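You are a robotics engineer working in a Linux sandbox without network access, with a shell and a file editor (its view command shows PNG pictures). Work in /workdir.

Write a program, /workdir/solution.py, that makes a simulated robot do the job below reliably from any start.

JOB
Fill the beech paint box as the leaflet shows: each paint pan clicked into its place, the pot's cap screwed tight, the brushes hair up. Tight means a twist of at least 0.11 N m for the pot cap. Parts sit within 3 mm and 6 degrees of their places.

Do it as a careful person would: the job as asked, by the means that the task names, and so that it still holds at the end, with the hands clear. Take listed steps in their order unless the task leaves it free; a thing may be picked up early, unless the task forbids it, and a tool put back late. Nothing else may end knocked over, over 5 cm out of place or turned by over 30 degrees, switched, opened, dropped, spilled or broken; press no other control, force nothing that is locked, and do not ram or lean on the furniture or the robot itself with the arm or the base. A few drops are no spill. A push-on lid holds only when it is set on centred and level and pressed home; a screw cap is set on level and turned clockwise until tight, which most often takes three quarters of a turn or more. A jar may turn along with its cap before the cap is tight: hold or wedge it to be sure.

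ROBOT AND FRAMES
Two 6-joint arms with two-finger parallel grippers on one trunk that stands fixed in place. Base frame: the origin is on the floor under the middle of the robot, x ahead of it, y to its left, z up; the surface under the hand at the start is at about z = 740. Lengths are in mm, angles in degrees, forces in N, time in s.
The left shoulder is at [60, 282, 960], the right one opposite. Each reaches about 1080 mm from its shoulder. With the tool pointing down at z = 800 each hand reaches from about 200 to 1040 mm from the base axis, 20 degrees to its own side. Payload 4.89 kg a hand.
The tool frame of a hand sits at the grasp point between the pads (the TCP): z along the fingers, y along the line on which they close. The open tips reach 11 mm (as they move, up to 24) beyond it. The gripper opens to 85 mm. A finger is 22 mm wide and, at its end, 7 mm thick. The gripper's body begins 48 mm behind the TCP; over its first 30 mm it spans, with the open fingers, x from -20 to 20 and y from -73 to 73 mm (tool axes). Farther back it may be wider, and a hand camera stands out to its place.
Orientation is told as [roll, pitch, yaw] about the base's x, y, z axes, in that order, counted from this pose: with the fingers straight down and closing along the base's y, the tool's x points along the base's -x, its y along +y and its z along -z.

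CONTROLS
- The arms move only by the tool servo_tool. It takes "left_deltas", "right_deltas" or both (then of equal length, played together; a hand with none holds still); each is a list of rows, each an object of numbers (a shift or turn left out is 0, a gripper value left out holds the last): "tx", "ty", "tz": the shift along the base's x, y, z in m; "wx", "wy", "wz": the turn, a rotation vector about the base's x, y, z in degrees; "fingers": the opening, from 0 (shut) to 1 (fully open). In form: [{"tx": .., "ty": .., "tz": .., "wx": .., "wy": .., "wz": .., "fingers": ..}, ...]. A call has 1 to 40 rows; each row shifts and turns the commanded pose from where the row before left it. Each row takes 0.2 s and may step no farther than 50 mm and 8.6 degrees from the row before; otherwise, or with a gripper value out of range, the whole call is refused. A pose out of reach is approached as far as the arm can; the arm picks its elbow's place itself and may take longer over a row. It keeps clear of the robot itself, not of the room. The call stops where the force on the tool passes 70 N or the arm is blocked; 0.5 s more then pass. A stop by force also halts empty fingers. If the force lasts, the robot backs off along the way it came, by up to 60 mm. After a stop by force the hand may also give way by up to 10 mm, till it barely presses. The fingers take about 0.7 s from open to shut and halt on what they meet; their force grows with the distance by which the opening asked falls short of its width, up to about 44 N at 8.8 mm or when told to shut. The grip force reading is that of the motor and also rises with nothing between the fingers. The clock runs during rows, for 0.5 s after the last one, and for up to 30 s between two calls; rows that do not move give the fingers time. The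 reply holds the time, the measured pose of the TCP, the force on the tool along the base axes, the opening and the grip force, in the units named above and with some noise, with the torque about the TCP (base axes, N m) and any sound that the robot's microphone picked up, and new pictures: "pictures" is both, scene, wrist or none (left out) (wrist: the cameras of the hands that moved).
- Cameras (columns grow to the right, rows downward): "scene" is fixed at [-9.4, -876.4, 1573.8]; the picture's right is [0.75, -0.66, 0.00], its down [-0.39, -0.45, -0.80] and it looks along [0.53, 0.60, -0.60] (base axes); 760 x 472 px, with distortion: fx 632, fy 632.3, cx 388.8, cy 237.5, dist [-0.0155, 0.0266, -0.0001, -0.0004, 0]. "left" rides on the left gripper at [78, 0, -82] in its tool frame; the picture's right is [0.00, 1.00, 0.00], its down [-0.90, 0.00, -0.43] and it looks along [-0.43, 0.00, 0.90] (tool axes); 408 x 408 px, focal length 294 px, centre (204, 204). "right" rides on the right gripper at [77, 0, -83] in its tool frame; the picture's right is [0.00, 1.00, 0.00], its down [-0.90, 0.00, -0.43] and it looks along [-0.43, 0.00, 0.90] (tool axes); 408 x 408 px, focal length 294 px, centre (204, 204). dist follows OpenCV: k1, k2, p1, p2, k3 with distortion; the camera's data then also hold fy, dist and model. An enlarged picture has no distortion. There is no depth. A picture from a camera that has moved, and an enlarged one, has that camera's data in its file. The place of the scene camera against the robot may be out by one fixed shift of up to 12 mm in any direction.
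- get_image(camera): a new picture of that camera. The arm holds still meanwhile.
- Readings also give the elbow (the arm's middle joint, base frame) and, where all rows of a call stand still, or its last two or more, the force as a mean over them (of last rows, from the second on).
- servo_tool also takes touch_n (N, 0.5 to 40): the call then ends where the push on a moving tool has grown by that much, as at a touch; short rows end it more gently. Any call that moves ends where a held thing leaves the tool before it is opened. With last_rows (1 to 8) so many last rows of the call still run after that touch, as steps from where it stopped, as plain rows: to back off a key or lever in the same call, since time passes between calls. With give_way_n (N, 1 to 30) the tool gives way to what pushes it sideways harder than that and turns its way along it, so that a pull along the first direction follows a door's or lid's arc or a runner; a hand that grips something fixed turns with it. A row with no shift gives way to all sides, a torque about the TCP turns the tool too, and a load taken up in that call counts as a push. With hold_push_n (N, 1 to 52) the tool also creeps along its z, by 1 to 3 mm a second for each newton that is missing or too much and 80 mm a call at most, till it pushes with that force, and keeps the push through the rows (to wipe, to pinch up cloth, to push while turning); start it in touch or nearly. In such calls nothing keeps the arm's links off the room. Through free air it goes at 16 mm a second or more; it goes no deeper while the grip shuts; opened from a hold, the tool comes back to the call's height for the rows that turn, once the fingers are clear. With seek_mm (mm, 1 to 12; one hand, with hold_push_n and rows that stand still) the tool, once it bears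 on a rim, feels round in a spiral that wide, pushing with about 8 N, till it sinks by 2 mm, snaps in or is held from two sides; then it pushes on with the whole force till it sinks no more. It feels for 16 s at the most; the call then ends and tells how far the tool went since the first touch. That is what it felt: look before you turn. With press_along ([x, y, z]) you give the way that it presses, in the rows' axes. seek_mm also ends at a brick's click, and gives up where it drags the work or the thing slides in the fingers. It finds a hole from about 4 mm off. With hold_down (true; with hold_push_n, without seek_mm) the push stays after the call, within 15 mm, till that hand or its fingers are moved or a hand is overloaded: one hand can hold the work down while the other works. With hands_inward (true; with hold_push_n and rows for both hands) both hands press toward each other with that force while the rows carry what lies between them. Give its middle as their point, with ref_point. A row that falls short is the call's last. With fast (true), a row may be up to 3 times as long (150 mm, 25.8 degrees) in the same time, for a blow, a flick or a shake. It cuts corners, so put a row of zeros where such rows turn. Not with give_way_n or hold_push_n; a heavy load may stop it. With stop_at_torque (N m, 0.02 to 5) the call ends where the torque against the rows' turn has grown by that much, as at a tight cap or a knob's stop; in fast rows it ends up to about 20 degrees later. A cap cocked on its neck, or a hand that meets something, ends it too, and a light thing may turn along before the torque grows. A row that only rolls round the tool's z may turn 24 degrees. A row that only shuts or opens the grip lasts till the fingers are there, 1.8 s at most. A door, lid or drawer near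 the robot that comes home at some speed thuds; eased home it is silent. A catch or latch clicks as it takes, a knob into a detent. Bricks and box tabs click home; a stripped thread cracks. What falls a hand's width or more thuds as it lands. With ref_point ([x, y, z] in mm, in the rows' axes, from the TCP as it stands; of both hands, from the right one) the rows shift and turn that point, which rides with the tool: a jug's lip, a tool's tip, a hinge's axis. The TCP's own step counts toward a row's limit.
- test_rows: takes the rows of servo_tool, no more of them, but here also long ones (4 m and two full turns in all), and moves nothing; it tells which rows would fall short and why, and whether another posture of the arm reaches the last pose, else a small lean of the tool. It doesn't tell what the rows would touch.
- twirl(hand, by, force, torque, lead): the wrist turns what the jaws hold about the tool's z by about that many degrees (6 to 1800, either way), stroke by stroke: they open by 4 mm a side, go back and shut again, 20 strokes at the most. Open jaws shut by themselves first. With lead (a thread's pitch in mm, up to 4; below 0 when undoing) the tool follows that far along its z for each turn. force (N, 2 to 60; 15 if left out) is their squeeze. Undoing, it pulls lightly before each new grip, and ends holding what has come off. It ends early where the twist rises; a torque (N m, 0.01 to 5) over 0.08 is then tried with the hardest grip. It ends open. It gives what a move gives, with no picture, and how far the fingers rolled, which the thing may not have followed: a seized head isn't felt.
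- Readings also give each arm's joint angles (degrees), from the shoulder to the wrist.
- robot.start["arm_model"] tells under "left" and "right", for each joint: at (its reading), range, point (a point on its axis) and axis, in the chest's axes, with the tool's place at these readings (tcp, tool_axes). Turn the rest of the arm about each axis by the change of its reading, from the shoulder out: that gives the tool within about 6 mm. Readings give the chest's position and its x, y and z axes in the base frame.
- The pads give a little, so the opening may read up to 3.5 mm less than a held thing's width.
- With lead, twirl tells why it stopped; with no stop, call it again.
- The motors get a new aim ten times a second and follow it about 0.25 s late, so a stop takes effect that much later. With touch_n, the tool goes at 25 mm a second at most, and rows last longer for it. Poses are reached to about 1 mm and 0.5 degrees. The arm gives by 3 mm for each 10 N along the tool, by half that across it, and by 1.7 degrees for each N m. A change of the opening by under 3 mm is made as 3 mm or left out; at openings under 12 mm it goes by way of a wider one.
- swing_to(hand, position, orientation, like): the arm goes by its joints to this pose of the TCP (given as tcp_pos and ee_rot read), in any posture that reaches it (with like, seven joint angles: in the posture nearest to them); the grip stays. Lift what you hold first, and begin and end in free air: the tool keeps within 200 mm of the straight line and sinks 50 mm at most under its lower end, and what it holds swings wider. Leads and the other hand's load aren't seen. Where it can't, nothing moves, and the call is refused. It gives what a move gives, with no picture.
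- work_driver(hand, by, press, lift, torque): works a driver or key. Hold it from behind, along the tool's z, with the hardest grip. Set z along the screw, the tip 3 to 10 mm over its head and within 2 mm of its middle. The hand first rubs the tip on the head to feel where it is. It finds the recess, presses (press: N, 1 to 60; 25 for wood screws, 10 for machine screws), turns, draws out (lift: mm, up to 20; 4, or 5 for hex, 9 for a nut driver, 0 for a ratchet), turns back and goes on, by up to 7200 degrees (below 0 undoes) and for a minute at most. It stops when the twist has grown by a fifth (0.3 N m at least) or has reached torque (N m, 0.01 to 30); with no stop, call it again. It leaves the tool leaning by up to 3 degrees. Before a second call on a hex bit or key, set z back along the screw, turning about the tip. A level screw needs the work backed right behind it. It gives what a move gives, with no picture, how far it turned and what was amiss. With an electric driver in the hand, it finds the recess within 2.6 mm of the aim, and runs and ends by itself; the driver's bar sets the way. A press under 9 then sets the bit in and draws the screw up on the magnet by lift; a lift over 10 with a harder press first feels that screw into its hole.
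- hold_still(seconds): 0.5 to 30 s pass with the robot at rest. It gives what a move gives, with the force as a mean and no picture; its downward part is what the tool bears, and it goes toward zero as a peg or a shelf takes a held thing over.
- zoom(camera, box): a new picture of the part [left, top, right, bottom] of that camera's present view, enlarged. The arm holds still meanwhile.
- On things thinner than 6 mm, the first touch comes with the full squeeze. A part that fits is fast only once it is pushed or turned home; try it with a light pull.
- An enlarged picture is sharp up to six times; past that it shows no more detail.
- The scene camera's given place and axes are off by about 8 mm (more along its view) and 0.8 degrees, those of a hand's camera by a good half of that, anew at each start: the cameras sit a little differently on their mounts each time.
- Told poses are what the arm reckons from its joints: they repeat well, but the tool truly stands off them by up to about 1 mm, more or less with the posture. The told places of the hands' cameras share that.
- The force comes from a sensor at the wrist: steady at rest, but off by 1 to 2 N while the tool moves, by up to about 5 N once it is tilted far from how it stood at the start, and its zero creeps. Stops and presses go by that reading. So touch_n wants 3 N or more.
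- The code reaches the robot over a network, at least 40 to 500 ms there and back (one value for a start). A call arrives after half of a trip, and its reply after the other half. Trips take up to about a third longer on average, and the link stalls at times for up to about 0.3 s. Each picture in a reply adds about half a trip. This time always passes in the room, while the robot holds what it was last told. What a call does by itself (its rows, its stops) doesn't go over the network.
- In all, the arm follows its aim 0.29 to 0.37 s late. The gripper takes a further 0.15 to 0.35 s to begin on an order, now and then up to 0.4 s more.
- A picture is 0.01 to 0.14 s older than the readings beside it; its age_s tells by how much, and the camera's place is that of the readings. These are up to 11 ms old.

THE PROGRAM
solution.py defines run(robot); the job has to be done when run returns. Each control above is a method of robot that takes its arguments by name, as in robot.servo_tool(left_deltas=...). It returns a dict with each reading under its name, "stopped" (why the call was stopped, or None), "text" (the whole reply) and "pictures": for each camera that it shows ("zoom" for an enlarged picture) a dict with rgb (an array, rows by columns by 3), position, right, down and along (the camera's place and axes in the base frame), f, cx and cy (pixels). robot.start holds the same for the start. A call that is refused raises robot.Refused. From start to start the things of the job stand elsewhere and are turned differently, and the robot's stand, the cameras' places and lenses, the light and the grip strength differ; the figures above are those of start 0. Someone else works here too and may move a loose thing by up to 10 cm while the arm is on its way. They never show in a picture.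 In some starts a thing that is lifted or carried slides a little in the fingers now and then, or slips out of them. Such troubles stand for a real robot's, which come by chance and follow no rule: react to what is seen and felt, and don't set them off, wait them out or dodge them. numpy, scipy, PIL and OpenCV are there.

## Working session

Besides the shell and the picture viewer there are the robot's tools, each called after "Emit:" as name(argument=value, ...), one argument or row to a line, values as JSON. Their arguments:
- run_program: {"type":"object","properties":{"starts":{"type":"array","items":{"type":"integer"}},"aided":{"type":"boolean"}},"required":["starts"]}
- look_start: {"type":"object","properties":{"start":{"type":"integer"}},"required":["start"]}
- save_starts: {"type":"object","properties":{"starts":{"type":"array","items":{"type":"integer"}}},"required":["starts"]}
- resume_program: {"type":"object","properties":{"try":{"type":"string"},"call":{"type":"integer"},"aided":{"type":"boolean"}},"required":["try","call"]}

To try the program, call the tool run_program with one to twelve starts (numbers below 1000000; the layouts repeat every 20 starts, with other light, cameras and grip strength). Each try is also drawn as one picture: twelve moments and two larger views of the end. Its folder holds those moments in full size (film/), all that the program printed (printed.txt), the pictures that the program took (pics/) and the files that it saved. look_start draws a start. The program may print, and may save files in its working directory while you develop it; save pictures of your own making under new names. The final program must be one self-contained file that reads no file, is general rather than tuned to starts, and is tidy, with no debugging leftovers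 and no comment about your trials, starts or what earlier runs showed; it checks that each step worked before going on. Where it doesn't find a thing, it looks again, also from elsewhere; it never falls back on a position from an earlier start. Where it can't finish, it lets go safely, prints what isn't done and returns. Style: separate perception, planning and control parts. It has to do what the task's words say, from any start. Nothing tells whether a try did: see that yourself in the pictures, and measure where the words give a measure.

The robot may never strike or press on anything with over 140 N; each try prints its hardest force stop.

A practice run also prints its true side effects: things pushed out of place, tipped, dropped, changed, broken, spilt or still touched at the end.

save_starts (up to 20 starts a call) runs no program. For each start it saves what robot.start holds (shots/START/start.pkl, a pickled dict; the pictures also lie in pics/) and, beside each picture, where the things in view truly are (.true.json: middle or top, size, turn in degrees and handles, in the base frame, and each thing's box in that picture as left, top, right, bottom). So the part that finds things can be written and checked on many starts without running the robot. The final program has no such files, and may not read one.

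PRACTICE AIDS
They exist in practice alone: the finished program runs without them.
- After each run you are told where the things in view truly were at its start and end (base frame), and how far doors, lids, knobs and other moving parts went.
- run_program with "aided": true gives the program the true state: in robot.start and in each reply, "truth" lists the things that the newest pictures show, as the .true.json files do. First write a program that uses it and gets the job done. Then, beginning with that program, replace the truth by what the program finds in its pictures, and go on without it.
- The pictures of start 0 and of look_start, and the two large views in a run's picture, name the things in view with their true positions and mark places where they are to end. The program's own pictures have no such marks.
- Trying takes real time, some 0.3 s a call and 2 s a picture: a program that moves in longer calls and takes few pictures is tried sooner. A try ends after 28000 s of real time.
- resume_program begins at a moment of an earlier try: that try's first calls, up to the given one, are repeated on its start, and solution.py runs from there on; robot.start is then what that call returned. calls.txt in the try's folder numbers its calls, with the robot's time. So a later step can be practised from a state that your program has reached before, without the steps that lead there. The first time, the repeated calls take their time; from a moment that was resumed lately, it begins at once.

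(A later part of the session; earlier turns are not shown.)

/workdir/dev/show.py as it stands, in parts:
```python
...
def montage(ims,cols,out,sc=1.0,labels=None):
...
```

```bash
cd /workdir; cat dev/base.py; cat dev/show.py; cat dev/fitbox.py; cat solution.py | tail -40
```

```text
import numpy as np, cv2, json, pickle, time
from scipy.spatial.transform import Rotation as Rot
R0=np.diag([-1.,1.,-1.])
def rpy2R(r): return Rot.from_euler('xyz',r,degrees=True).as_matrix()@R0
class Arm:
    def __init__(s,robot,side):
        s.r=robot; s.side=side; s.last=robot.start; s.sync()
    def sync(s):
        s.p=np.array(s.last[s.side+'_tcp_pos'],float); s.R=rpy2R(s.last[s.side+'_ee_rot'])
    def go(s,p,rpy=None,f=None,step=45,n=None,**kw):
        p=np.array(p,float); R=s.R if rpy is None else rpy2R(rpy)
        w=Rot.from_matrix(R@s.R.T).as_rotvec(degrees=True); d=p-s.p
        n=n or max(1,int(np.ceil(max(np.linalg.norm(d)/step,np.linalg.norm(w)/8))))
        row=dict(tx=d[0]/n/1e3,ty=d[1]/n/1e3,tz=d[2]/n/1e3,wx=w[0]/n,wy=w[1]/n,wz=w[2]/n)
        if f is not None: row['fingers']=f
        left=n
        while left>0:
            k=min(left,40); left-=k
            s.last=s.r.servo_tool(**{s.side+'_deltas':[row]*k},**kw)
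        s.p=p; s.R=R
        if s.last['stopped']: print('STOP',s.last['stopped']); s.sync()
        return s.last
CAM=np.array([78.,0,-82.]); ALONG=np.array([-0.4305,0,0.9026])
def aim(arm,tgt,dist,rpy,f=None):
    R=rpy2R(rpy); p=np.array(tgt,float)-R@(CAM+ALONG*dist)
    return arm.go(p,rpy,f=f)
PICS=[]
def zoom(arm,k,c=(204,204),tag=''):
    h=204/k
    z=arm.r.zoom(camera=arm.side,box=[c[0]-h,c[1]-h,c[0]+h,c[1]+h])
    d=dict(z['pictures']['zoom']); d['tag']=tag; d['side']=arm.side
    src=z if arm.side+'_tcp_pos' in z else arm.last
    d['tcp']=src[arm.side+'_tcp_pos']; d['rot']=src[arm.side+'_ee_rot']; d['gap']=src[arm.side+'_finger_gap']
    PICS.append(d); return d
def zoom_at(arm,k,P,tag=''):
    R=rpy2R(arm.last[arm.side+'_ee_rot']); q=R.T@(np.array(P,float)-arm.last[arm.side+'_tcp_pos'])-CAM
    z=q@ALONG; u=204+294.3*q[1]/z; v=204+294.3*(q@np.array([-0.9026,0,-0.4305]))/z
    h=204/k
    return zoom(arm,k,(float(np.clip(u,h,408-h)),float(np.clip(v,h,408-h))),tag)
def save(name='pics.pkl'): pickle.dump(PICS,open(name,'wb'))
def brief(r,side,tag=''):
    ex=[l for l in r['text'].split('\n') if not any(l.startswith(k) for k in ('clock','left_','right_','chest','left j','right j','truth'))]
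    print(tag,r['clock'],r[side+'_tcp_pos'],r[side+'_ee_rot'],'F',r[side+'_wrist_force'],'M',r[side+'_moment'],'gap',r[side+'_finger_gap'],r[side+'_grip_force'],'|',(r['stopped'] or '')[:110],[e[:200] for e in ex if not e.startswith('stopped')],{k:v for k,v in r.items() if not k.startswith(('left','right','chest','clock','text','pictures','truth','stopped'))})
def rows(arm,rs,tag='',**kw):
    arm.last=arm.r.servo_tool(**{arm.side+'_deltas':rs},**kw); brief(arm.last,arm.side,tag); arm.sync(); return arm.last
def still(arm,t=0.5,tag='still'):
    arm.last=arm.r.hold_still(seconds=t); brief(arm.last,arm.side,tag); arm.sync()
def box(x,y,z,c=(682,7.),a=101.):
    a=np.radians(a); return np.array([c[0]+x*np.cos(a)-y*np.sin(a),c[1]+x*np.sin(a)+y*np.cos(a),740+z])
def tip(g): return np.interp(g,[0,8,17,30,38.4,47.2,59.2,85],[23.9,24.2,24.1,23.6,22.6,21.5,19.2,10.8])
def fine(arm,p,rpy,f=None):
    arm.go(p,rpy,f=f); arm.sync(); arm.go(p,rpy); arm.sync()
def pick(arm,xy,yaw,w,h,squeeze=4,op=14,tag=''):
    arm.go([*xy,850],[0,0,yaw],f=(w+op)/85); fine(arm,[*xy,740+h+tip(w)],[0,0,yaw])
    rows(arm,[{'fingers':(w-squeeze)/85}],'grip '+tag)
    arm.go([*xy,840]); brief(arm.last,arm.side,'lifted'); zoom_at(arm,3,arm.p+[0,0,-20],tag='held '+tag)
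def goR(arm,p,R,f=None,**kw):
    return arm.go(p,Rot.from_matrix(R@R0).as_euler('xyz',degrees=True),f=f,**kw)
def fineR(arm,p,R,f=None):
    goR(arm,p,R,f); arm.sync(); goR(arm,p,R); arm.sync()
def toolR(z,x):
    z=np.array(z,float);x=np.array(x,float); z/=np.linalg.norm(z); x=x-z*(x@z); x/=np.linalg.norm(x); return np.array([x,np.cross(z,x),z]).T
import sys,pickle,numpy as np,cv2
def montage(ims,cols,out,sc=1.0,labels=None):
    ims=[cv2.resize(i,None,fx=sc,fy=sc,interpolation=cv2.INTER_CUBIC if sc>=1 else cv2.INTER_AREA) if sc!=1 else i.copy() for i in ims]
    h=max(i.shape[0] for i in ims); w=max(i.shape[1] for i in ims)
    W=np.zeros((h*((len(ims)+cols-1)//cols),w*cols,3),np.uint8)
    for k,i in enumerate(ims):
        i=np.ascontiguousarray(i)
        if i.ndim==2: i=np.dstack([i]*3)
        if labels: cv2.putText(i,str(labels[k]),(2,12),0,0.45,(255,255,0),1)
        W[h*(k//cols):h*(k//cols)+i.shape[0],w*(k%cols):w*(k%cols)+i.shape[1]]=i
    cv2.imwrite(out,W[...,::-1])
if __name__=='__main__':
    P=pickle.load(open(sys.argv[1],'rb')); idx=eval(sys.argv[2]); cols=int(sys.argv[3]); sc=float(sys.argv[4])
    montage([P[i]['rgb'] for i in idx],cols,'viz/m.png',sc,[f"{i} {P[i]['tag']}" for i in idx])
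import sys; sys.path.insert(0,'dev')
import pickle,numpy as np,cv2
from show import montage
from scipy.spatial.transform import Rotation as Rot
from scipy.optimize import least_squares
from scipy.ndimage import map_coordinates, gaussian_filter
P=pickle.load(open('runs/003_start0/pics.pkl','rb'))[:35]
G=dict(L=125,W=76.5,H=20,tx0=-114.7,tx1=26,by0=-7,by1=29.7,fy0=-63,fy1=-26.3,th=25,
 ex0=-24.5,ex1=19,ey0=49.3,ey1=68.7,px0=65,px1=102.3,py0=16,py1=53.3,dx=83,dy=-35.5,dr=24.7,
 kx0=-120,kx1=-42,ky0=48.5,ky1=75,kh=46,h0=-103,h1=-60,hy=61.5,hr=5.3)
names=[k for k in G if k not in('L',)]
def pts(g,cam):
    out=[]
    def rect(x0,x1,y0,y1,zt,zb=None,n=14):
        c=np.array([[x0,y0],[x1,y0],[x1,y1],[x0,y1]])
        for i in range(4):
            a,b=c[i],c[(i+1)%4]; t=(b-a)/np.linalg.norm(b-a); nrm=np.array([t[1],-t[0]])
            vis=(cam[:2]-a)@nrm>0
            z=zb if (zb is not None and vis) else zt
            for s in np.linspace(.08,.92,n): out.append([*(a+s*(b-a)),z,*t,0])
    def circ(x,y,r,z,n=30):
        for a in np.linspace(0,2*np.pi,n,endpoint=False): out.append([x+r*np.cos(a),y+r*np.sin(a),z,-np.sin(a),np.cos(a),0])
    rect(-g['L'],g['L'],-g['W'],g['W'],g['H'],None,30)
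    rect(g['tx0'],g['tx1'],g['by0'],g['by1'],g['th'],g['H'],20)
    rect(g['tx0'],g['tx1'],g['fy0'],g['fy1'],g['th'],g['H'],20)
    rect(g['ex0'],g['ex1'],g['ey0'],g['ey1'],g['H'])
    rect(g['px0'],g['px1'],g['py0'],g['py1'],g['H'])
    rect(g['kx0'],g['kx1'],g['ky0'],g['ky1'],g['kh'])
    circ(g['dx'],g['dy'],g['dr'],g['H'])
    circ(g['h0'],g['hy'],g['hr'],g['kh'],16); circ(g['h1'],g['hy'],g['hr'],g['kh'],16)
    return np.array(out)
def camR(p): 
    M=np.array([p['right'],p['down'],p['along']]).T; u,_,v=np.linalg.svd(M); return u@v
Rb=Rot.from_euler('z',101,degrees=True).as_matrix(); Tb=np.array([682,7,740.])
def cam(p,x):
    R=camR(p); C=p['position']+R@x[:3]; R=R@Rot.from_rotvec(x[3:6],degrees=True).as_matrix()
    return Rb.T@R, Rb.T@(C-Tb)
def proj(p,R,C,X):
    q=(X-C)@R; return q[:,:2]/q[:,2:]*p['f']+[p['cx']-.5,p['cy']-.5]
def measure(p,R,C,E,rad):
    u=proj(p,R,C,E[:,:3]); t=proj(p,R,C,E[:,:3]+E[:,3:]*.1)-u; t/=np.linalg.norm(t,axis=1)[:,None]; n=np.c_[t[:,1],-t[:,0]]
    s=np.arange(-rad,rad+.01,.25)
    L=np.log(p['rgb'].astype(float)+10)
    prof=0
    for k in(-2,-1,0,1,2):
        q=u[:,None]+t[:,None]*k+n[:,None]*s[None,:,None]
        prof=prof+np.stack([map_coordinates(gaussian_filter(p['rgb'][...,c].astype(float),.6),[q[...,1],q[...,0]],order=1,mode='nearest') for c in range(3)],-1)/5
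    g=np.linalg.norm(prof[:,4:]-prof[:,:-4],axis=2); ss=s[2:-2]
    j=g.argmax(1); ok=(u>rad+2).all(1)&(u<405-rad).all(1)&(g.max(1)>6)&(j>0)&(j<len(ss)-1)
    w=np.clip(g-.7*g.max(1)[:,None],0,None)*(abs(ss[None]-ss[j][:,None])<1.6)
    off=(w*ss).sum(1)/(w.sum(1)+1e-9)
    return u+n*off[:,None],n,ok
nv=5
x=np.r_[[G[k] for k in names],np.zeros(nv*6)]
def unpack(x):
    g=dict(G); g.update(zip(names,x)); return g,x[len(names):].reshape(nv,6)
for it,rad in enumerate([30,20,12,8,5,3,3,2.5]):
    g,V=unpack(x); M=[]
    for i,p in enumerate(P):
        R,C=cam(p,V[i//7]); M.append(measure(p,R,C,pts(g,C),max(2,rad*p['f']/883))+(C,))
    def res(x):
        g,V=unpack(x); r=[]
        for i,p in enumerate(P):
            if i%7==0 and it>2: continue
            R,C=cam(p,V[i//7]); u,n,ok,C0=M[i]
            if i%7<2: E=pts(g,C0)
            r.append(((proj(p,R,C,E[ok,:3])-u[ok])*n[ok]).sum(1))
        r.append((x[:len(names)]-[G[k] for k in names])*(30 if it<2 else .1))
        return np.concatenate(r)
    s=least_squares(res,x,loss='cauchy' if it>1 else 'soft_l1',f_scale=max(.3,rad/8),max_nfev=12); x=s.x
    print(it,np.median(abs(s.fun)),len(s.fun))
g,V=unpack(x); print({k:round(float(v),2) for k,v in g.items()}); print(V.round(2))
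ims=[]
for i in [1,2,4,6,8,9,11,13,29,30,32,34]:
    p=P[i]; R,C=cam(p,V[i//7]); im=cv2.resize(p['rgb'],None,fx=1.2,fy=1.2); 
    for u in proj(p,R,C,pts(g,C)[:,:3]): cv2.circle(im,tuple(((u+.5)*1.2-.5).round().astype(int)),1,(255,0,0),-1)
    ims.append(im)
montage(ims,4,'viz/m.png')
pickle.dump((g,V),open('dev/boxfit.pkl','wb'))
# hand-eye
def he(y):
    r=[]
    for v in range(nv):
        p=P[v*7+3]; R1,C1=cam(p,V[v]); R2,C2=cam(p,y[:6])
        D=Rot.from_rotvec([0,0,y[9]],degrees=True).as_matrix()
        R2=D@R2; C2=D@C2+y[6:9]
        r+=list(C1*y[10]-C2)+list(Rot.from_matrix(R1@R2.T).as_rotvec()*300)
    return np.array(r)
s=least_squares(he,np.r_[np.zeros(10),1]); print(s.x.round(3)); print(s.fun.reshape(-1,6).round(2))
def brief(r,side,tag=''):
    ex=[l for l in r['text'].split('\n') if not any(l.startswith(k) for k in ('clock','left_','right_','chest','left j','right j','truth'))]
    print(tag,r['clock'],r[side+'_tcp_pos'],r[side+'_ee_rot'],'F',r[side+'_wrist_force'],'M',r[side+'_moment'],'gap',r[side+'_finger_gap'],r[side+'_grip_force'],'|',(r['stopped'] or '')[:110],[e[:200] for e in ex if not e.startswith('stopped')],{k:v for k,v in r.items() if not k.startswith(('left','right','chest','clock','text','pictures','truth','stopped'))})
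def rows(arm,rs,tag='',**kw):
    arm.last=arm.r.servo_tool(**{arm.side+'_deltas':rs},**kw); brief(arm.last,arm.side,tag); arm.sync(); return arm.last
def still(arm,t=0.5,tag='still'):
    arm.last=arm.r.hold_still(seconds=t); brief(arm.last,arm.side,tag); arm.sync()
def box(x,y,z,c=(682,7.),a=101.):
    a=np.radians(a); return np.array([c[0]+x*np.cos(a)-y*np.sin(a),c[1]+x*np.sin(a)+y*np.cos(a),740+z])
def tip(g): return np.interp(g,[0,8,17,30,38.4,47.2,59.2,85],[23.9,24.2,24.1,23.6,22.6,21.5,19.2,10.8])
def fine(arm,p,rpy,f=None):
    arm.go(p,rpy,f=f); arm.sync(); arm.go(p,rpy); arm.sync()
def pick(arm,xy,yaw,w,h,squeeze=4,op=14,tag=''):
    arm.go([*xy,850],[0,0,yaw],f=(w+op)/85); fine(arm,[*xy,740+h+tip(w)],[0,0,yaw])
    rows(arm,[{'fingers':(w-squeeze)/85}],'grip '+tag)
    arm.go([*xy,840]); brief(arm.last,arm.side,'lifted'); zoom_at(arm,3,arm.p+[0,0,-20],tag='held '+tag)
def goR(arm,p,R,f=None,**kw):
    return arm.go(p,Rot.from_matrix(R@R0).as_euler('xyz',degrees=True),f=f,**kw)
def fineR(arm,p,R,f=None):
    goR(arm,p,R,f); arm.sync(); goR(arm,p,R); arm.sync()
def toolR(z,x):
    z=np.array(z,float);x=np.array(x,float); z/=np.linalg.norm(z); x=x-z*(x@z); x/=np.linalg.norm(x); return np.array([x,np.cross(z,x),z]).T
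def both(R,L,pr,rr,pl,rl):
    out={}; n=1; D={}
    for a,p,r in((R,pr,rr),(L,pl,rl)):
        D[a.side]=(np.array(p,float)-a.p,Rot.from_matrix(rpy2R(r)@a.R.T).as_rotvec(degrees=True))
        n=max(n,int(np.ceil(max(np.linalg.norm(D[a.side][0])/48,np.linalg.norm(D[a.side][1])/8))))
    for s,(d,w) in D.items(): out[s+'_deltas']=[dict(tx=d[0]/n/1e3,ty=d[1]/n/1e3,tz=d[2]/n/1e3,wx=w[0]/n,wy=w[1]/n,wz=w[2]/n)]*n+[{}]
    r=R.r.servo_tool(**out); R.last=L.last=r; R.sync(); L.sync()
    if r['stopped'] or 'reach' in r['text']: print(r['text'])
def run(robot):
  try:
    R=Arm(robot,'right'); L=Arm(robot,'left')
    both(R,L,[R.p[0],R.p[1],1050],[0,0,0],[L.p[0],L.p[1],1050],[0,0,0])
    for x,pitch,yr,yl in((505,25,-130,500),(505,25,-430,190),(760,10,-430,190),(760,10,-130,500)):
        both(R,L,[x,yr,1045],[0,pitch,0],[x,yl,1045],[0,pitch,0])
        for a in(R,L):
            zoom(a,1,tag='wide')
            for c in((110,110),(298,110),(204,298)): zoom(a,204/110,c,tag='tile')
  finally: save()
```

```bash
cd /workdir; cat viz/truths.txt | head -60; python3 dev/show.py runs/007_start0/pics.pkl "range(0,32,4)" 4 1.0
```

```text
--- 0
   beech paint box [682.0, 7.0, 763.0] [250.0, 153.0, 46.0] 101.0 0 
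   red paintbrush [752.0, -280.0, 756.0] [9.0, 9.0, 131.0] -176.0 90 
   green paintbrush [801.0, -273.0, 756.0] [9.0, 9.0, 128.0] 8.0 90 
   mixing dish [656.0, -218.0, 748.0] [48.0, 48.0, 17.0] -136.0 0 
   square water pot [884.0, -345.0, 762.0] [36.0, 36.0, 44.0] 105.0 0 
   block eraser [572.0, -172.0, 748.0] [42.0, 18.0, 16.0] 151.0 0 
   yellow paint pan [846.0, 403.0, 745.0] [19.0, 30.0, 10.0] 40.0 0 
   orange paint pan [778.0, 237.0, 745.0] [19.0, 30.0, 10.0] 154.0 0 
   red paint pan [849.0, 102.0, 745.0] [19.0, 30.0, 10.0] 100.0 0 
   pink paint pan [561.0, 240.0, 745.0] [19.0, 30.0, 10.0] 120.0 0 
   purple paint pan [717.0, 228.0, 745.0] [19.0, 30.0, 10.0] -91.0 0 
   blue paint pan [778.0, 305.0, 745.0] [19.0, 30.0, 10.0] -109.0 0 
   teal paint pan [563.0, 421.0, 745.0] [19.0, 30.0, 10.0] -152.0 0 
   green paint pan [922.0, 288.0, 745.0] [19.0, 30.0, 10.0] 117.0 0 
   beige paint pan [639.0, 231.0, 745.0] [19.0, 30.0, 10.0] 33.0 0 
   brown paint pan [816.0, -19.0, 745.0] [19.0, 30.0, 10.0] -4.0 0 
--- 1
   beech paint box [682.0, -60.0, 763.0] [250.0, 153.0, 46.0] -89.0 0 
   red paintbrush [690.0, -356.0, 756.0] [9.0, 9.0, 131.0] -157.0 90 
   green paintbrush [734.0, -334.0, 756.0] [9.0, 9.0, 128.0] 27.0 90 
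   mixing dish [569.0, -272.0, 748.0] [48.0, 48.0, 17.0] 158.0 0 
   square water pot [582.0, -357.0, 762.0] [36.0, 36.0, 44.0] 91.0 0 
   block eraser [699.0, -518.0, 748.0] [42.0, 18.0, 16.0] 75.0 0 
   yellow paint pan [785.0, 401.0, 745.0] [19.0, 30.0, 10.0] 142.0 0 
   orange paint pan [721.0, 360.0, 745.0] [19.0, 30.0, 10.0] -139.0 0 
   red paint pan [722.0, 225.0, 745.0] [19.0, 30.0, 10.0] -90.0 0 
   pink paint pan [938.0, 156.0, 745.0] [19.0, 30.0, 10.0] -111.0 0 
   purple paint pan [551.0, 241.0, 745.0] [19.0, 30.0, 10.0] 113.0 0 
   blue paint pan [660.0, -247.0, 745.0] [19.0, 30.0, 10.0] 90.0 0 
   teal paint pan [655.0, 101.0, 745.0] [19.0, 30.0, 10.0] -86.0 0 
   green paint pan [453.0, 83.0, 745.0] [19.0, 30.0, 10.0] -141.0 0 
   beige paint pan [712.0, 125.0, 745.0] [19.0, 30.0, 10.0] -29.0 0 
   brown paint pan [724.0, -242.0, 745.0] [19.0, 30.0, 10.0] -73.0 0 
--- 2
   beech paint box [583.0, 57.0, 763.0] [250.0, 153.0, 46.0] -162.0 0 
   red paintbrush [596.0, -200.0, 756.0] [9.0, 9.0, 131.0] -174.0 90 
   green paintbrush [644.0, -192.0, 756.0] [9.0, 9.0, 128.0] 10.0 90 
   mixing dish [480.0, -111.0, 748.0] [48.0, 48.0, 17.0] -148.0 0 
   square water pot [661.0, -347.0, 762.0] [36.0, 36.0, 44.0] 152.0 0 
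   block eraser [436.0, -226.0, 748.0] [42.0, 18.0, 16.0] 78.0 0 
   yellow paint pan [686.0, 272.0, 745.0] [19.0, 30.0, 10.0] -110.0 0 
   orange paint pan [733.0, 361.0, 745.0] [19.0, 30.0, 10.0] -62.0 0 
   red paint pan [527.0, 477.0, 745.0] [19.0, 30.0, 10.0] 101.0 0 
   pink paint pan [694.0, -93.0, 745.0] [19.0, 30.0, 10.0] 143.0 0 
   purple paint pan [627.0, 206.0, 745.0] [19.0, 30.0, 10.0] -71.0 0 
   blue paint pan [538.0, 252.0, 745.0] [19.0, 30.0, 10.0] 121.0 0 
   teal paint pan [646.0, 377.0, 745.0] [19.0, 30.0, 10.0] 84.0 0 
   green paint pan [587.0, 341.0, 745.0] [19.0, 30.0, 10.0] -110.0 0 
   beige paint pan [545.0, 198.0, 745.0] [19.0, 30.0, 10.0] 99.0 0 
   brown paint pan [855.0, 239.0, 745.0] [19.0, 30.0, 10.0] -116.0 0 
--- 3
   beech paint box [587.0, 30.0, 763.0] [250.0, 153.0, 46.0] -90.0 0 
   red paintbrush [554.0, -182.0, 756.0] [9.0, 9.0, 131.0] 173.0 90 
   green paintbrush [603.0, -185.0, 756.0] [9.0, 9.0, 128.0] -2.0 90 
   mixing dish [669.0, -236.0, 748.0] [48.0, 48.0, 17.0] -160.0 0 
   square water pot [372.0, -1.0, 762.0] [36.0, 36.0, 44.0] -134.0 0 
   block eraser [470.0, -181.0, 748.0] [42.0, 18.0, 16.0] 107.0 0 
   yellow paint pan [595.0, 217.0, 745.0] [19.0, 30.0, 10.0] -110.0 0 
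   orange paint pan [519.0, 508.0, 745.0] [19.0, 30.0, 10.0] -167.0 0 
```

View /workdir/viz/m.png

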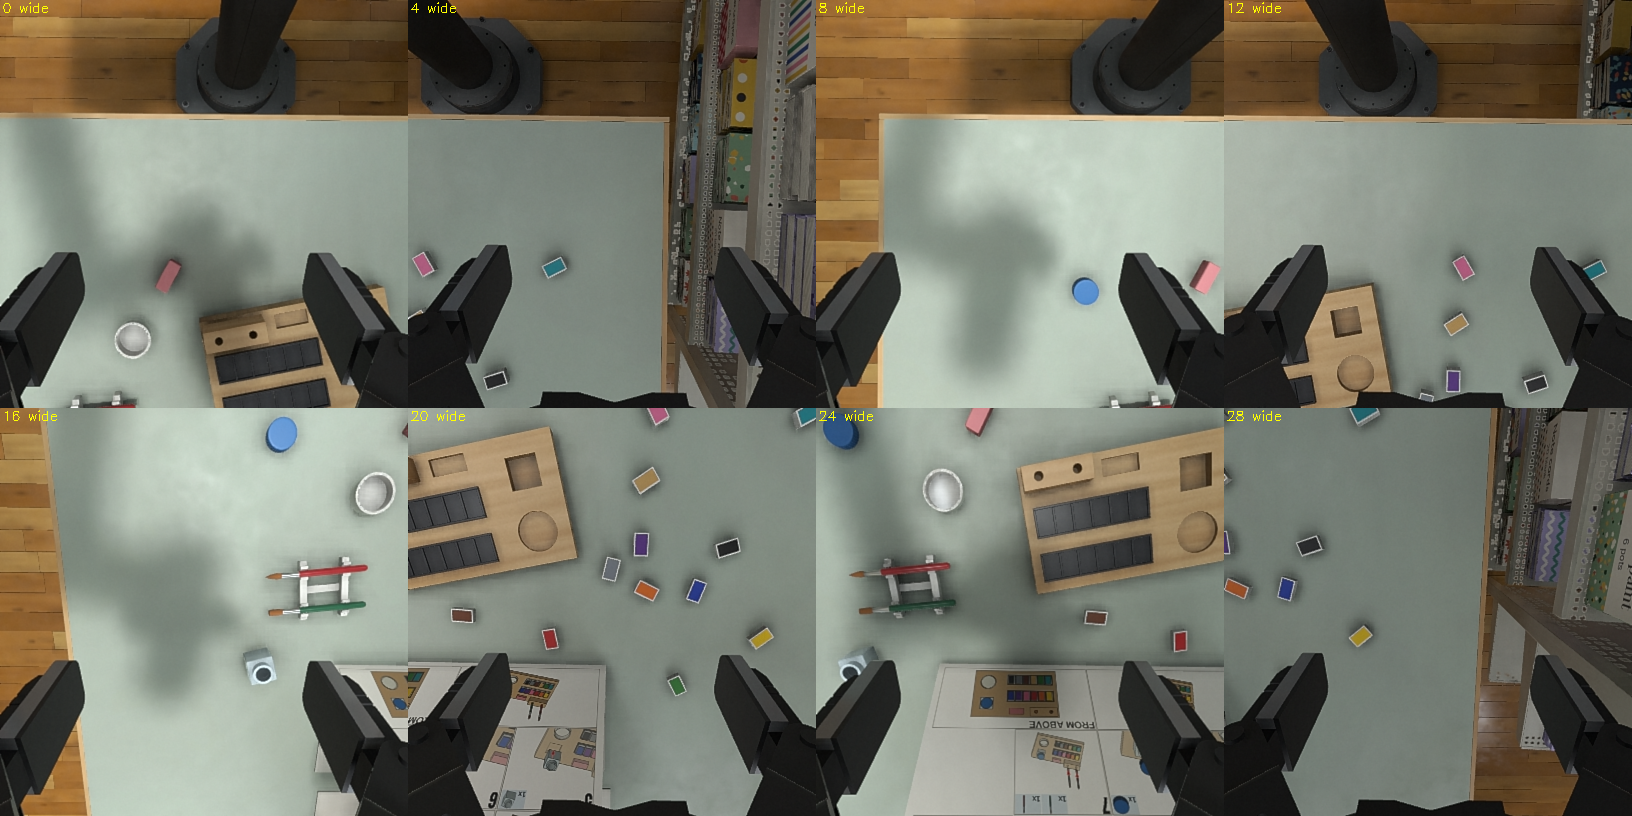

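View /workdir/start0/pics/000_scene.png

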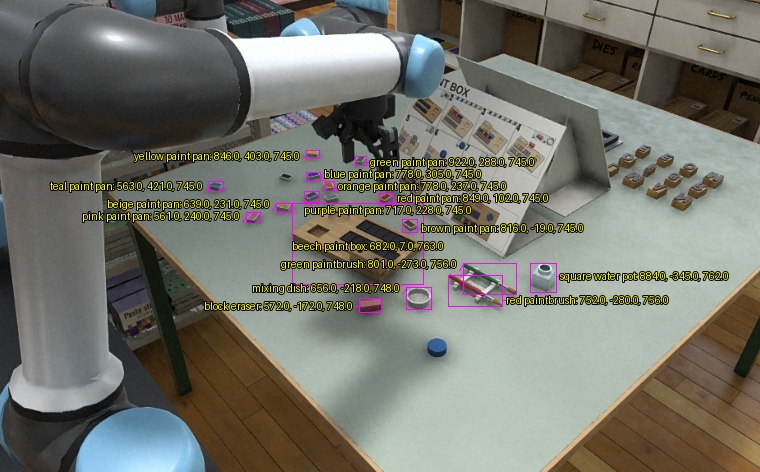

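```bash
cd /workdir; cat > dev/t5.py <<'EOF'
import sys; sys.path.insert(0,'dev')
import pickle,numpy as np,cv2
from show import montage
def ortho(p,z=745,res=2.0):
    xs=np.arange(1100,250,-res); ys=np.arange(750,-750,-res)
    G=np.stack(np.broadcast_arrays(xs[:,None],ys[None],z),-1).astype(float)
    R=np.array([p['right'],p['down'],p['along']]).T
    q=(G-p['position'])@R
    u=(q[...,:2]/q[...,2:]*p['f']+[p['cx']-.5,p['cy']-.5]).astype(np.float32)
    im=cv2.remap(p['rgb'],u[...,0],u[...,1],cv2.INTER_LINEAR)
    ok=(u>0).all(-1)&(u<407).all(-1)&~((u[...,1]>235)&(abs(u[...,0]-204)>95))&(u[...,1]<385)
    w=np.where(ok,1/(1+np.linalg.norm(G[...,:2]-p['position'][:2],axis=-1)),0)
    return im,w
out=[]
for s in eval(sys.argv[1]):
    P=pickle.load(open(f'runs/007_start{s}/pics.pkl','rb'))
    O=[ortho(p) for p in P if p['tag']=='wide']
    W=np.array([o[1] for o in O]); I=np.array([o[0] for o in O]); k=W.argmax(0)
    m=np.take_along_axis(I,k[None,...,None],0)[0]*(W.max(0)>0)[...,None]
    out.append(m.astype(np.uint8))
montage(out,2,'viz/m.png',1,list(eval(sys.argv[1])))
EOF
python3 dev/t5.py "range(1,7)"
```

```text
(no output)
```

View /workdir/viz/m.png

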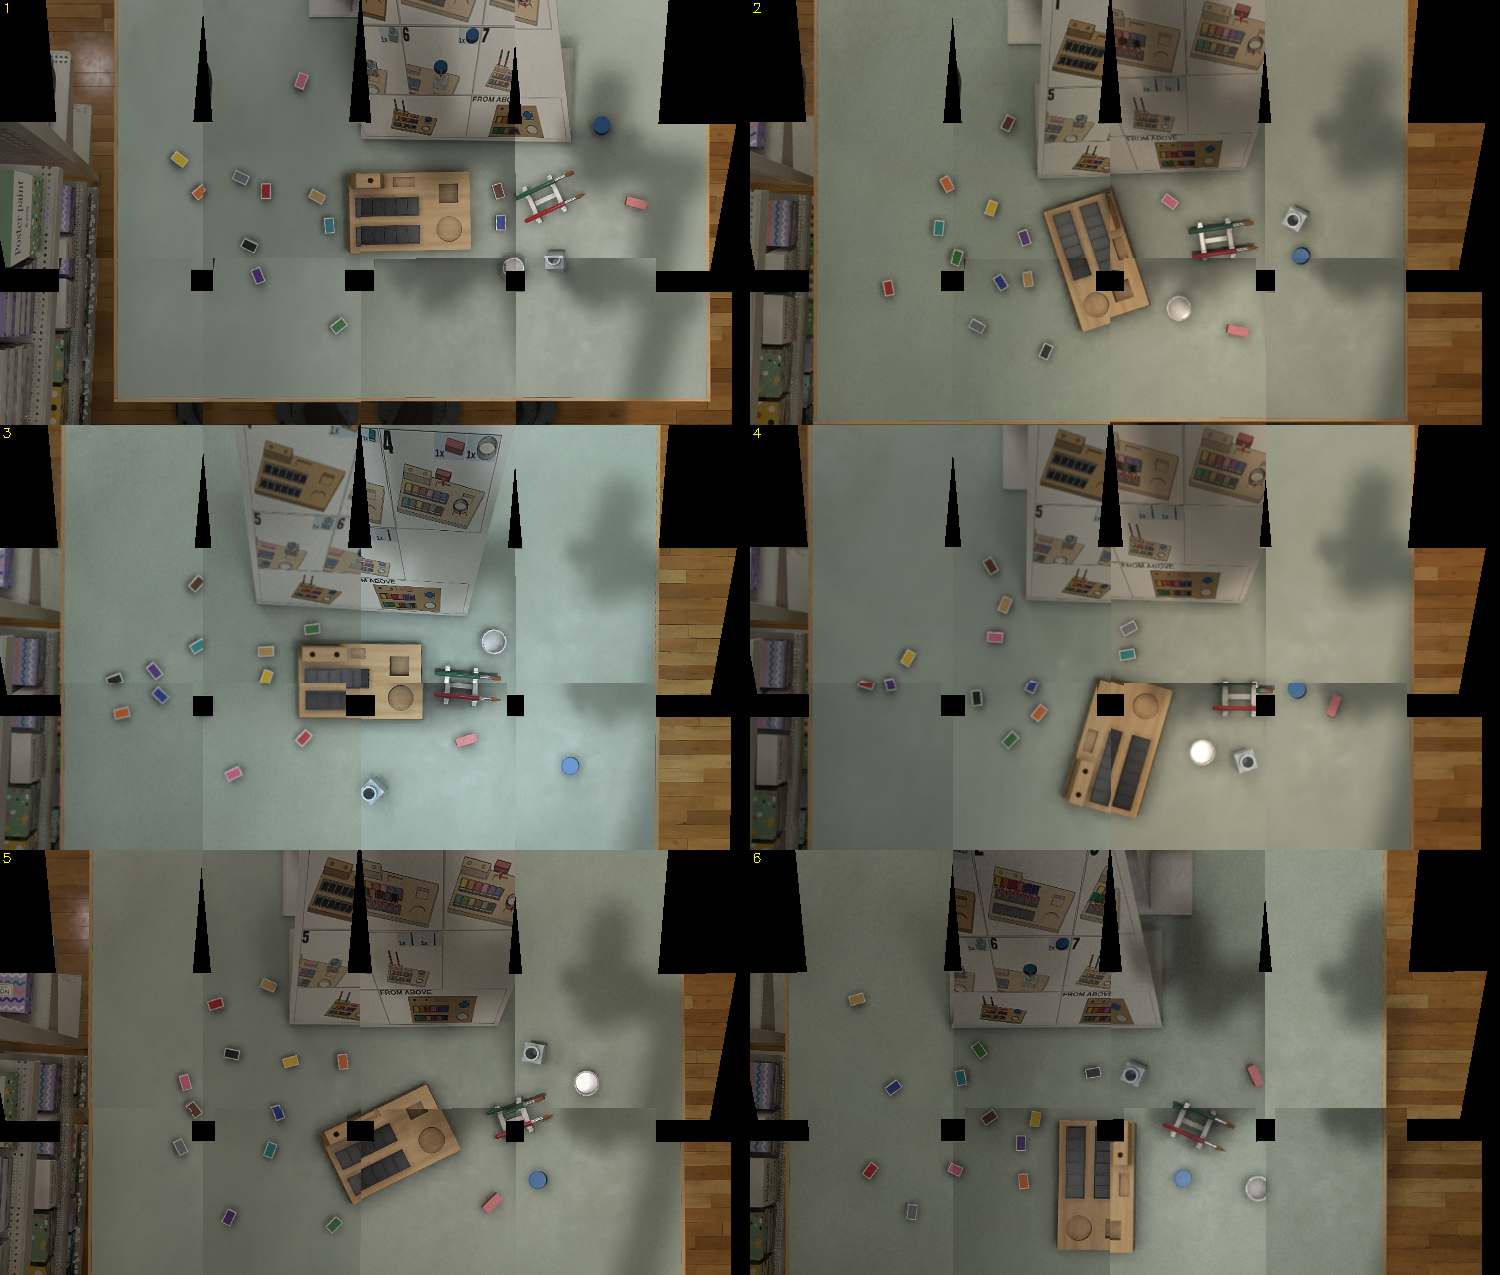

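```bash
cd /workdir; cat > dev/t6.py <<'EOF'
import sys; sys.path.insert(0,'dev')
import pickle,numpy as np,cv2
from show import montage
out=[];lab=[]
for s in range(10):
    P=pickle.load(open(f'runs/007_start{s}/pics.pkl','rb'))
    for i in (20,24):
        L=np.log(cv2.GaussianBlur(P[i]['rgb'].astype(np.float32),(0,0),1.2)+6)
        g=L[...,1]-(L[...,0]+L[...,2])/2
        h,e=np.histogram(g[:230],100,(-.2,.3)); m=e[np.convolve(h,np.ones(5),'same').argmax()]
        out.append(np.clip(128+(g-m)*1000,0,255).astype(np.uint8)); lab.append(f'{s} {m:.3f}')
montage(out,5,'viz/m.png',0.75,lab)
EOF
python3 dev/t6.py
```

```text
(no output)
```

View /workdir/viz/m.png

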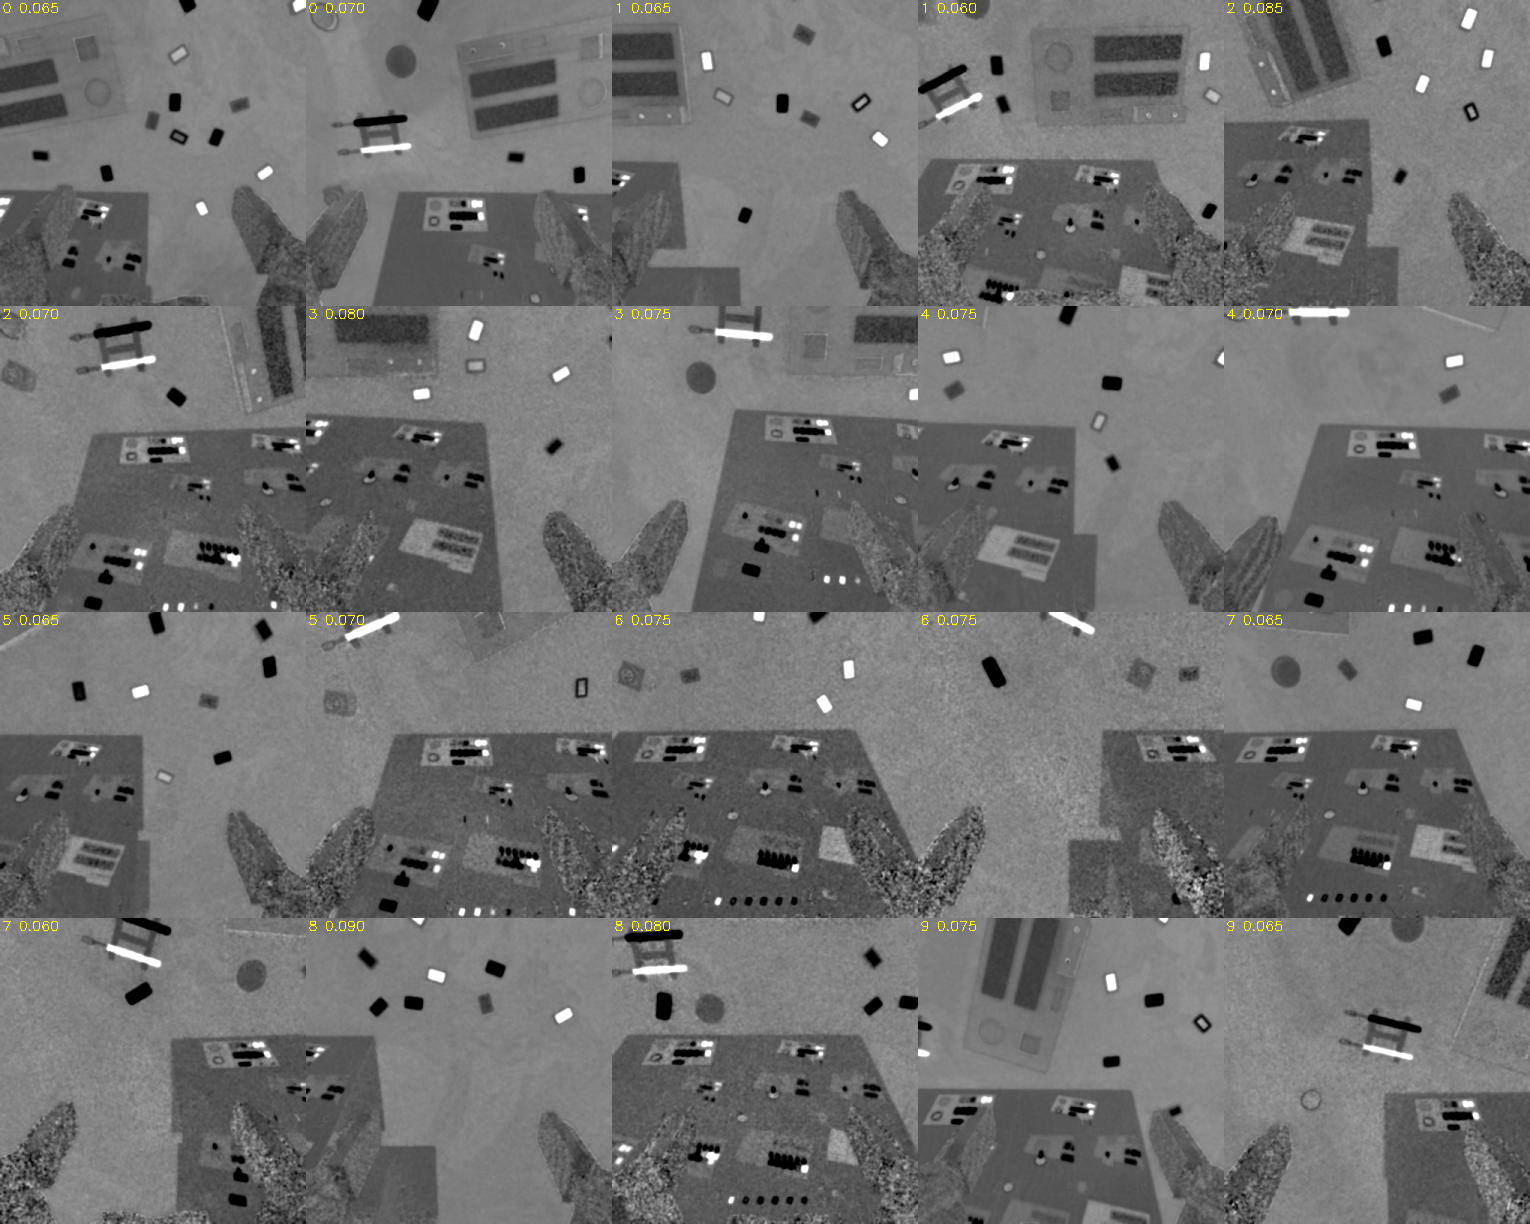

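```bash
cd /workdir; python3 dev/show.py runs/003_start0/pics.pkl "range(35,53)" 6 0.66; cp viz/m.png viz/m1.png; python3 -c "
import pickle
for r in ('005','006'):
    P=pickle.load(open(f'runs/{r}_start0/pics.pkl','rb')); print(r,[(i,p['tag']) for i,p in enumerate(P)])"; python3 dev/show.py runs/005_start0/pics.pkl "range(min(24,len(P)))" 6 0.66
```

```text
005 [(0, 'held pan'), (1, 'above'), (2, 'touch'), (3, 'pushed'), (4, 'after'), (5, 'held pan'), (6, 'above'), (7, 'touch'), (8, 'pushed'), (9, 'after'), (10, 'held eraser'), (11, 'above'), (12, 'after'), (13, 'held dish'), (14, 'above'), (15, 'after'), (16, 'held pot'), (17, 'above'), (18, 'after'), (19, 'cap'), (20, 'cap'), (21, 'brush'), (22, 'brush'), (23, 'brush'), (24, 'brush'), (25, 'brush')]
006 [(0, 'side1'), (1, 'side0.45'), (2, 'side0.12'), (3, 'side'), (4, 'held pot'), (5, 'pot in'), (6, 'cap'), (7, 'held cap'), (8, 'above'), (9, 'capped'), (10, 'pre'), (11, 'at'), (12, 'held'), (13, 'above'), (14, 'in'), (15, 'out'), (16, 'pre'), (17, 'at'), (18, 'held'), (19, 'above'), (20, 'in'), (21, 'out')]
```

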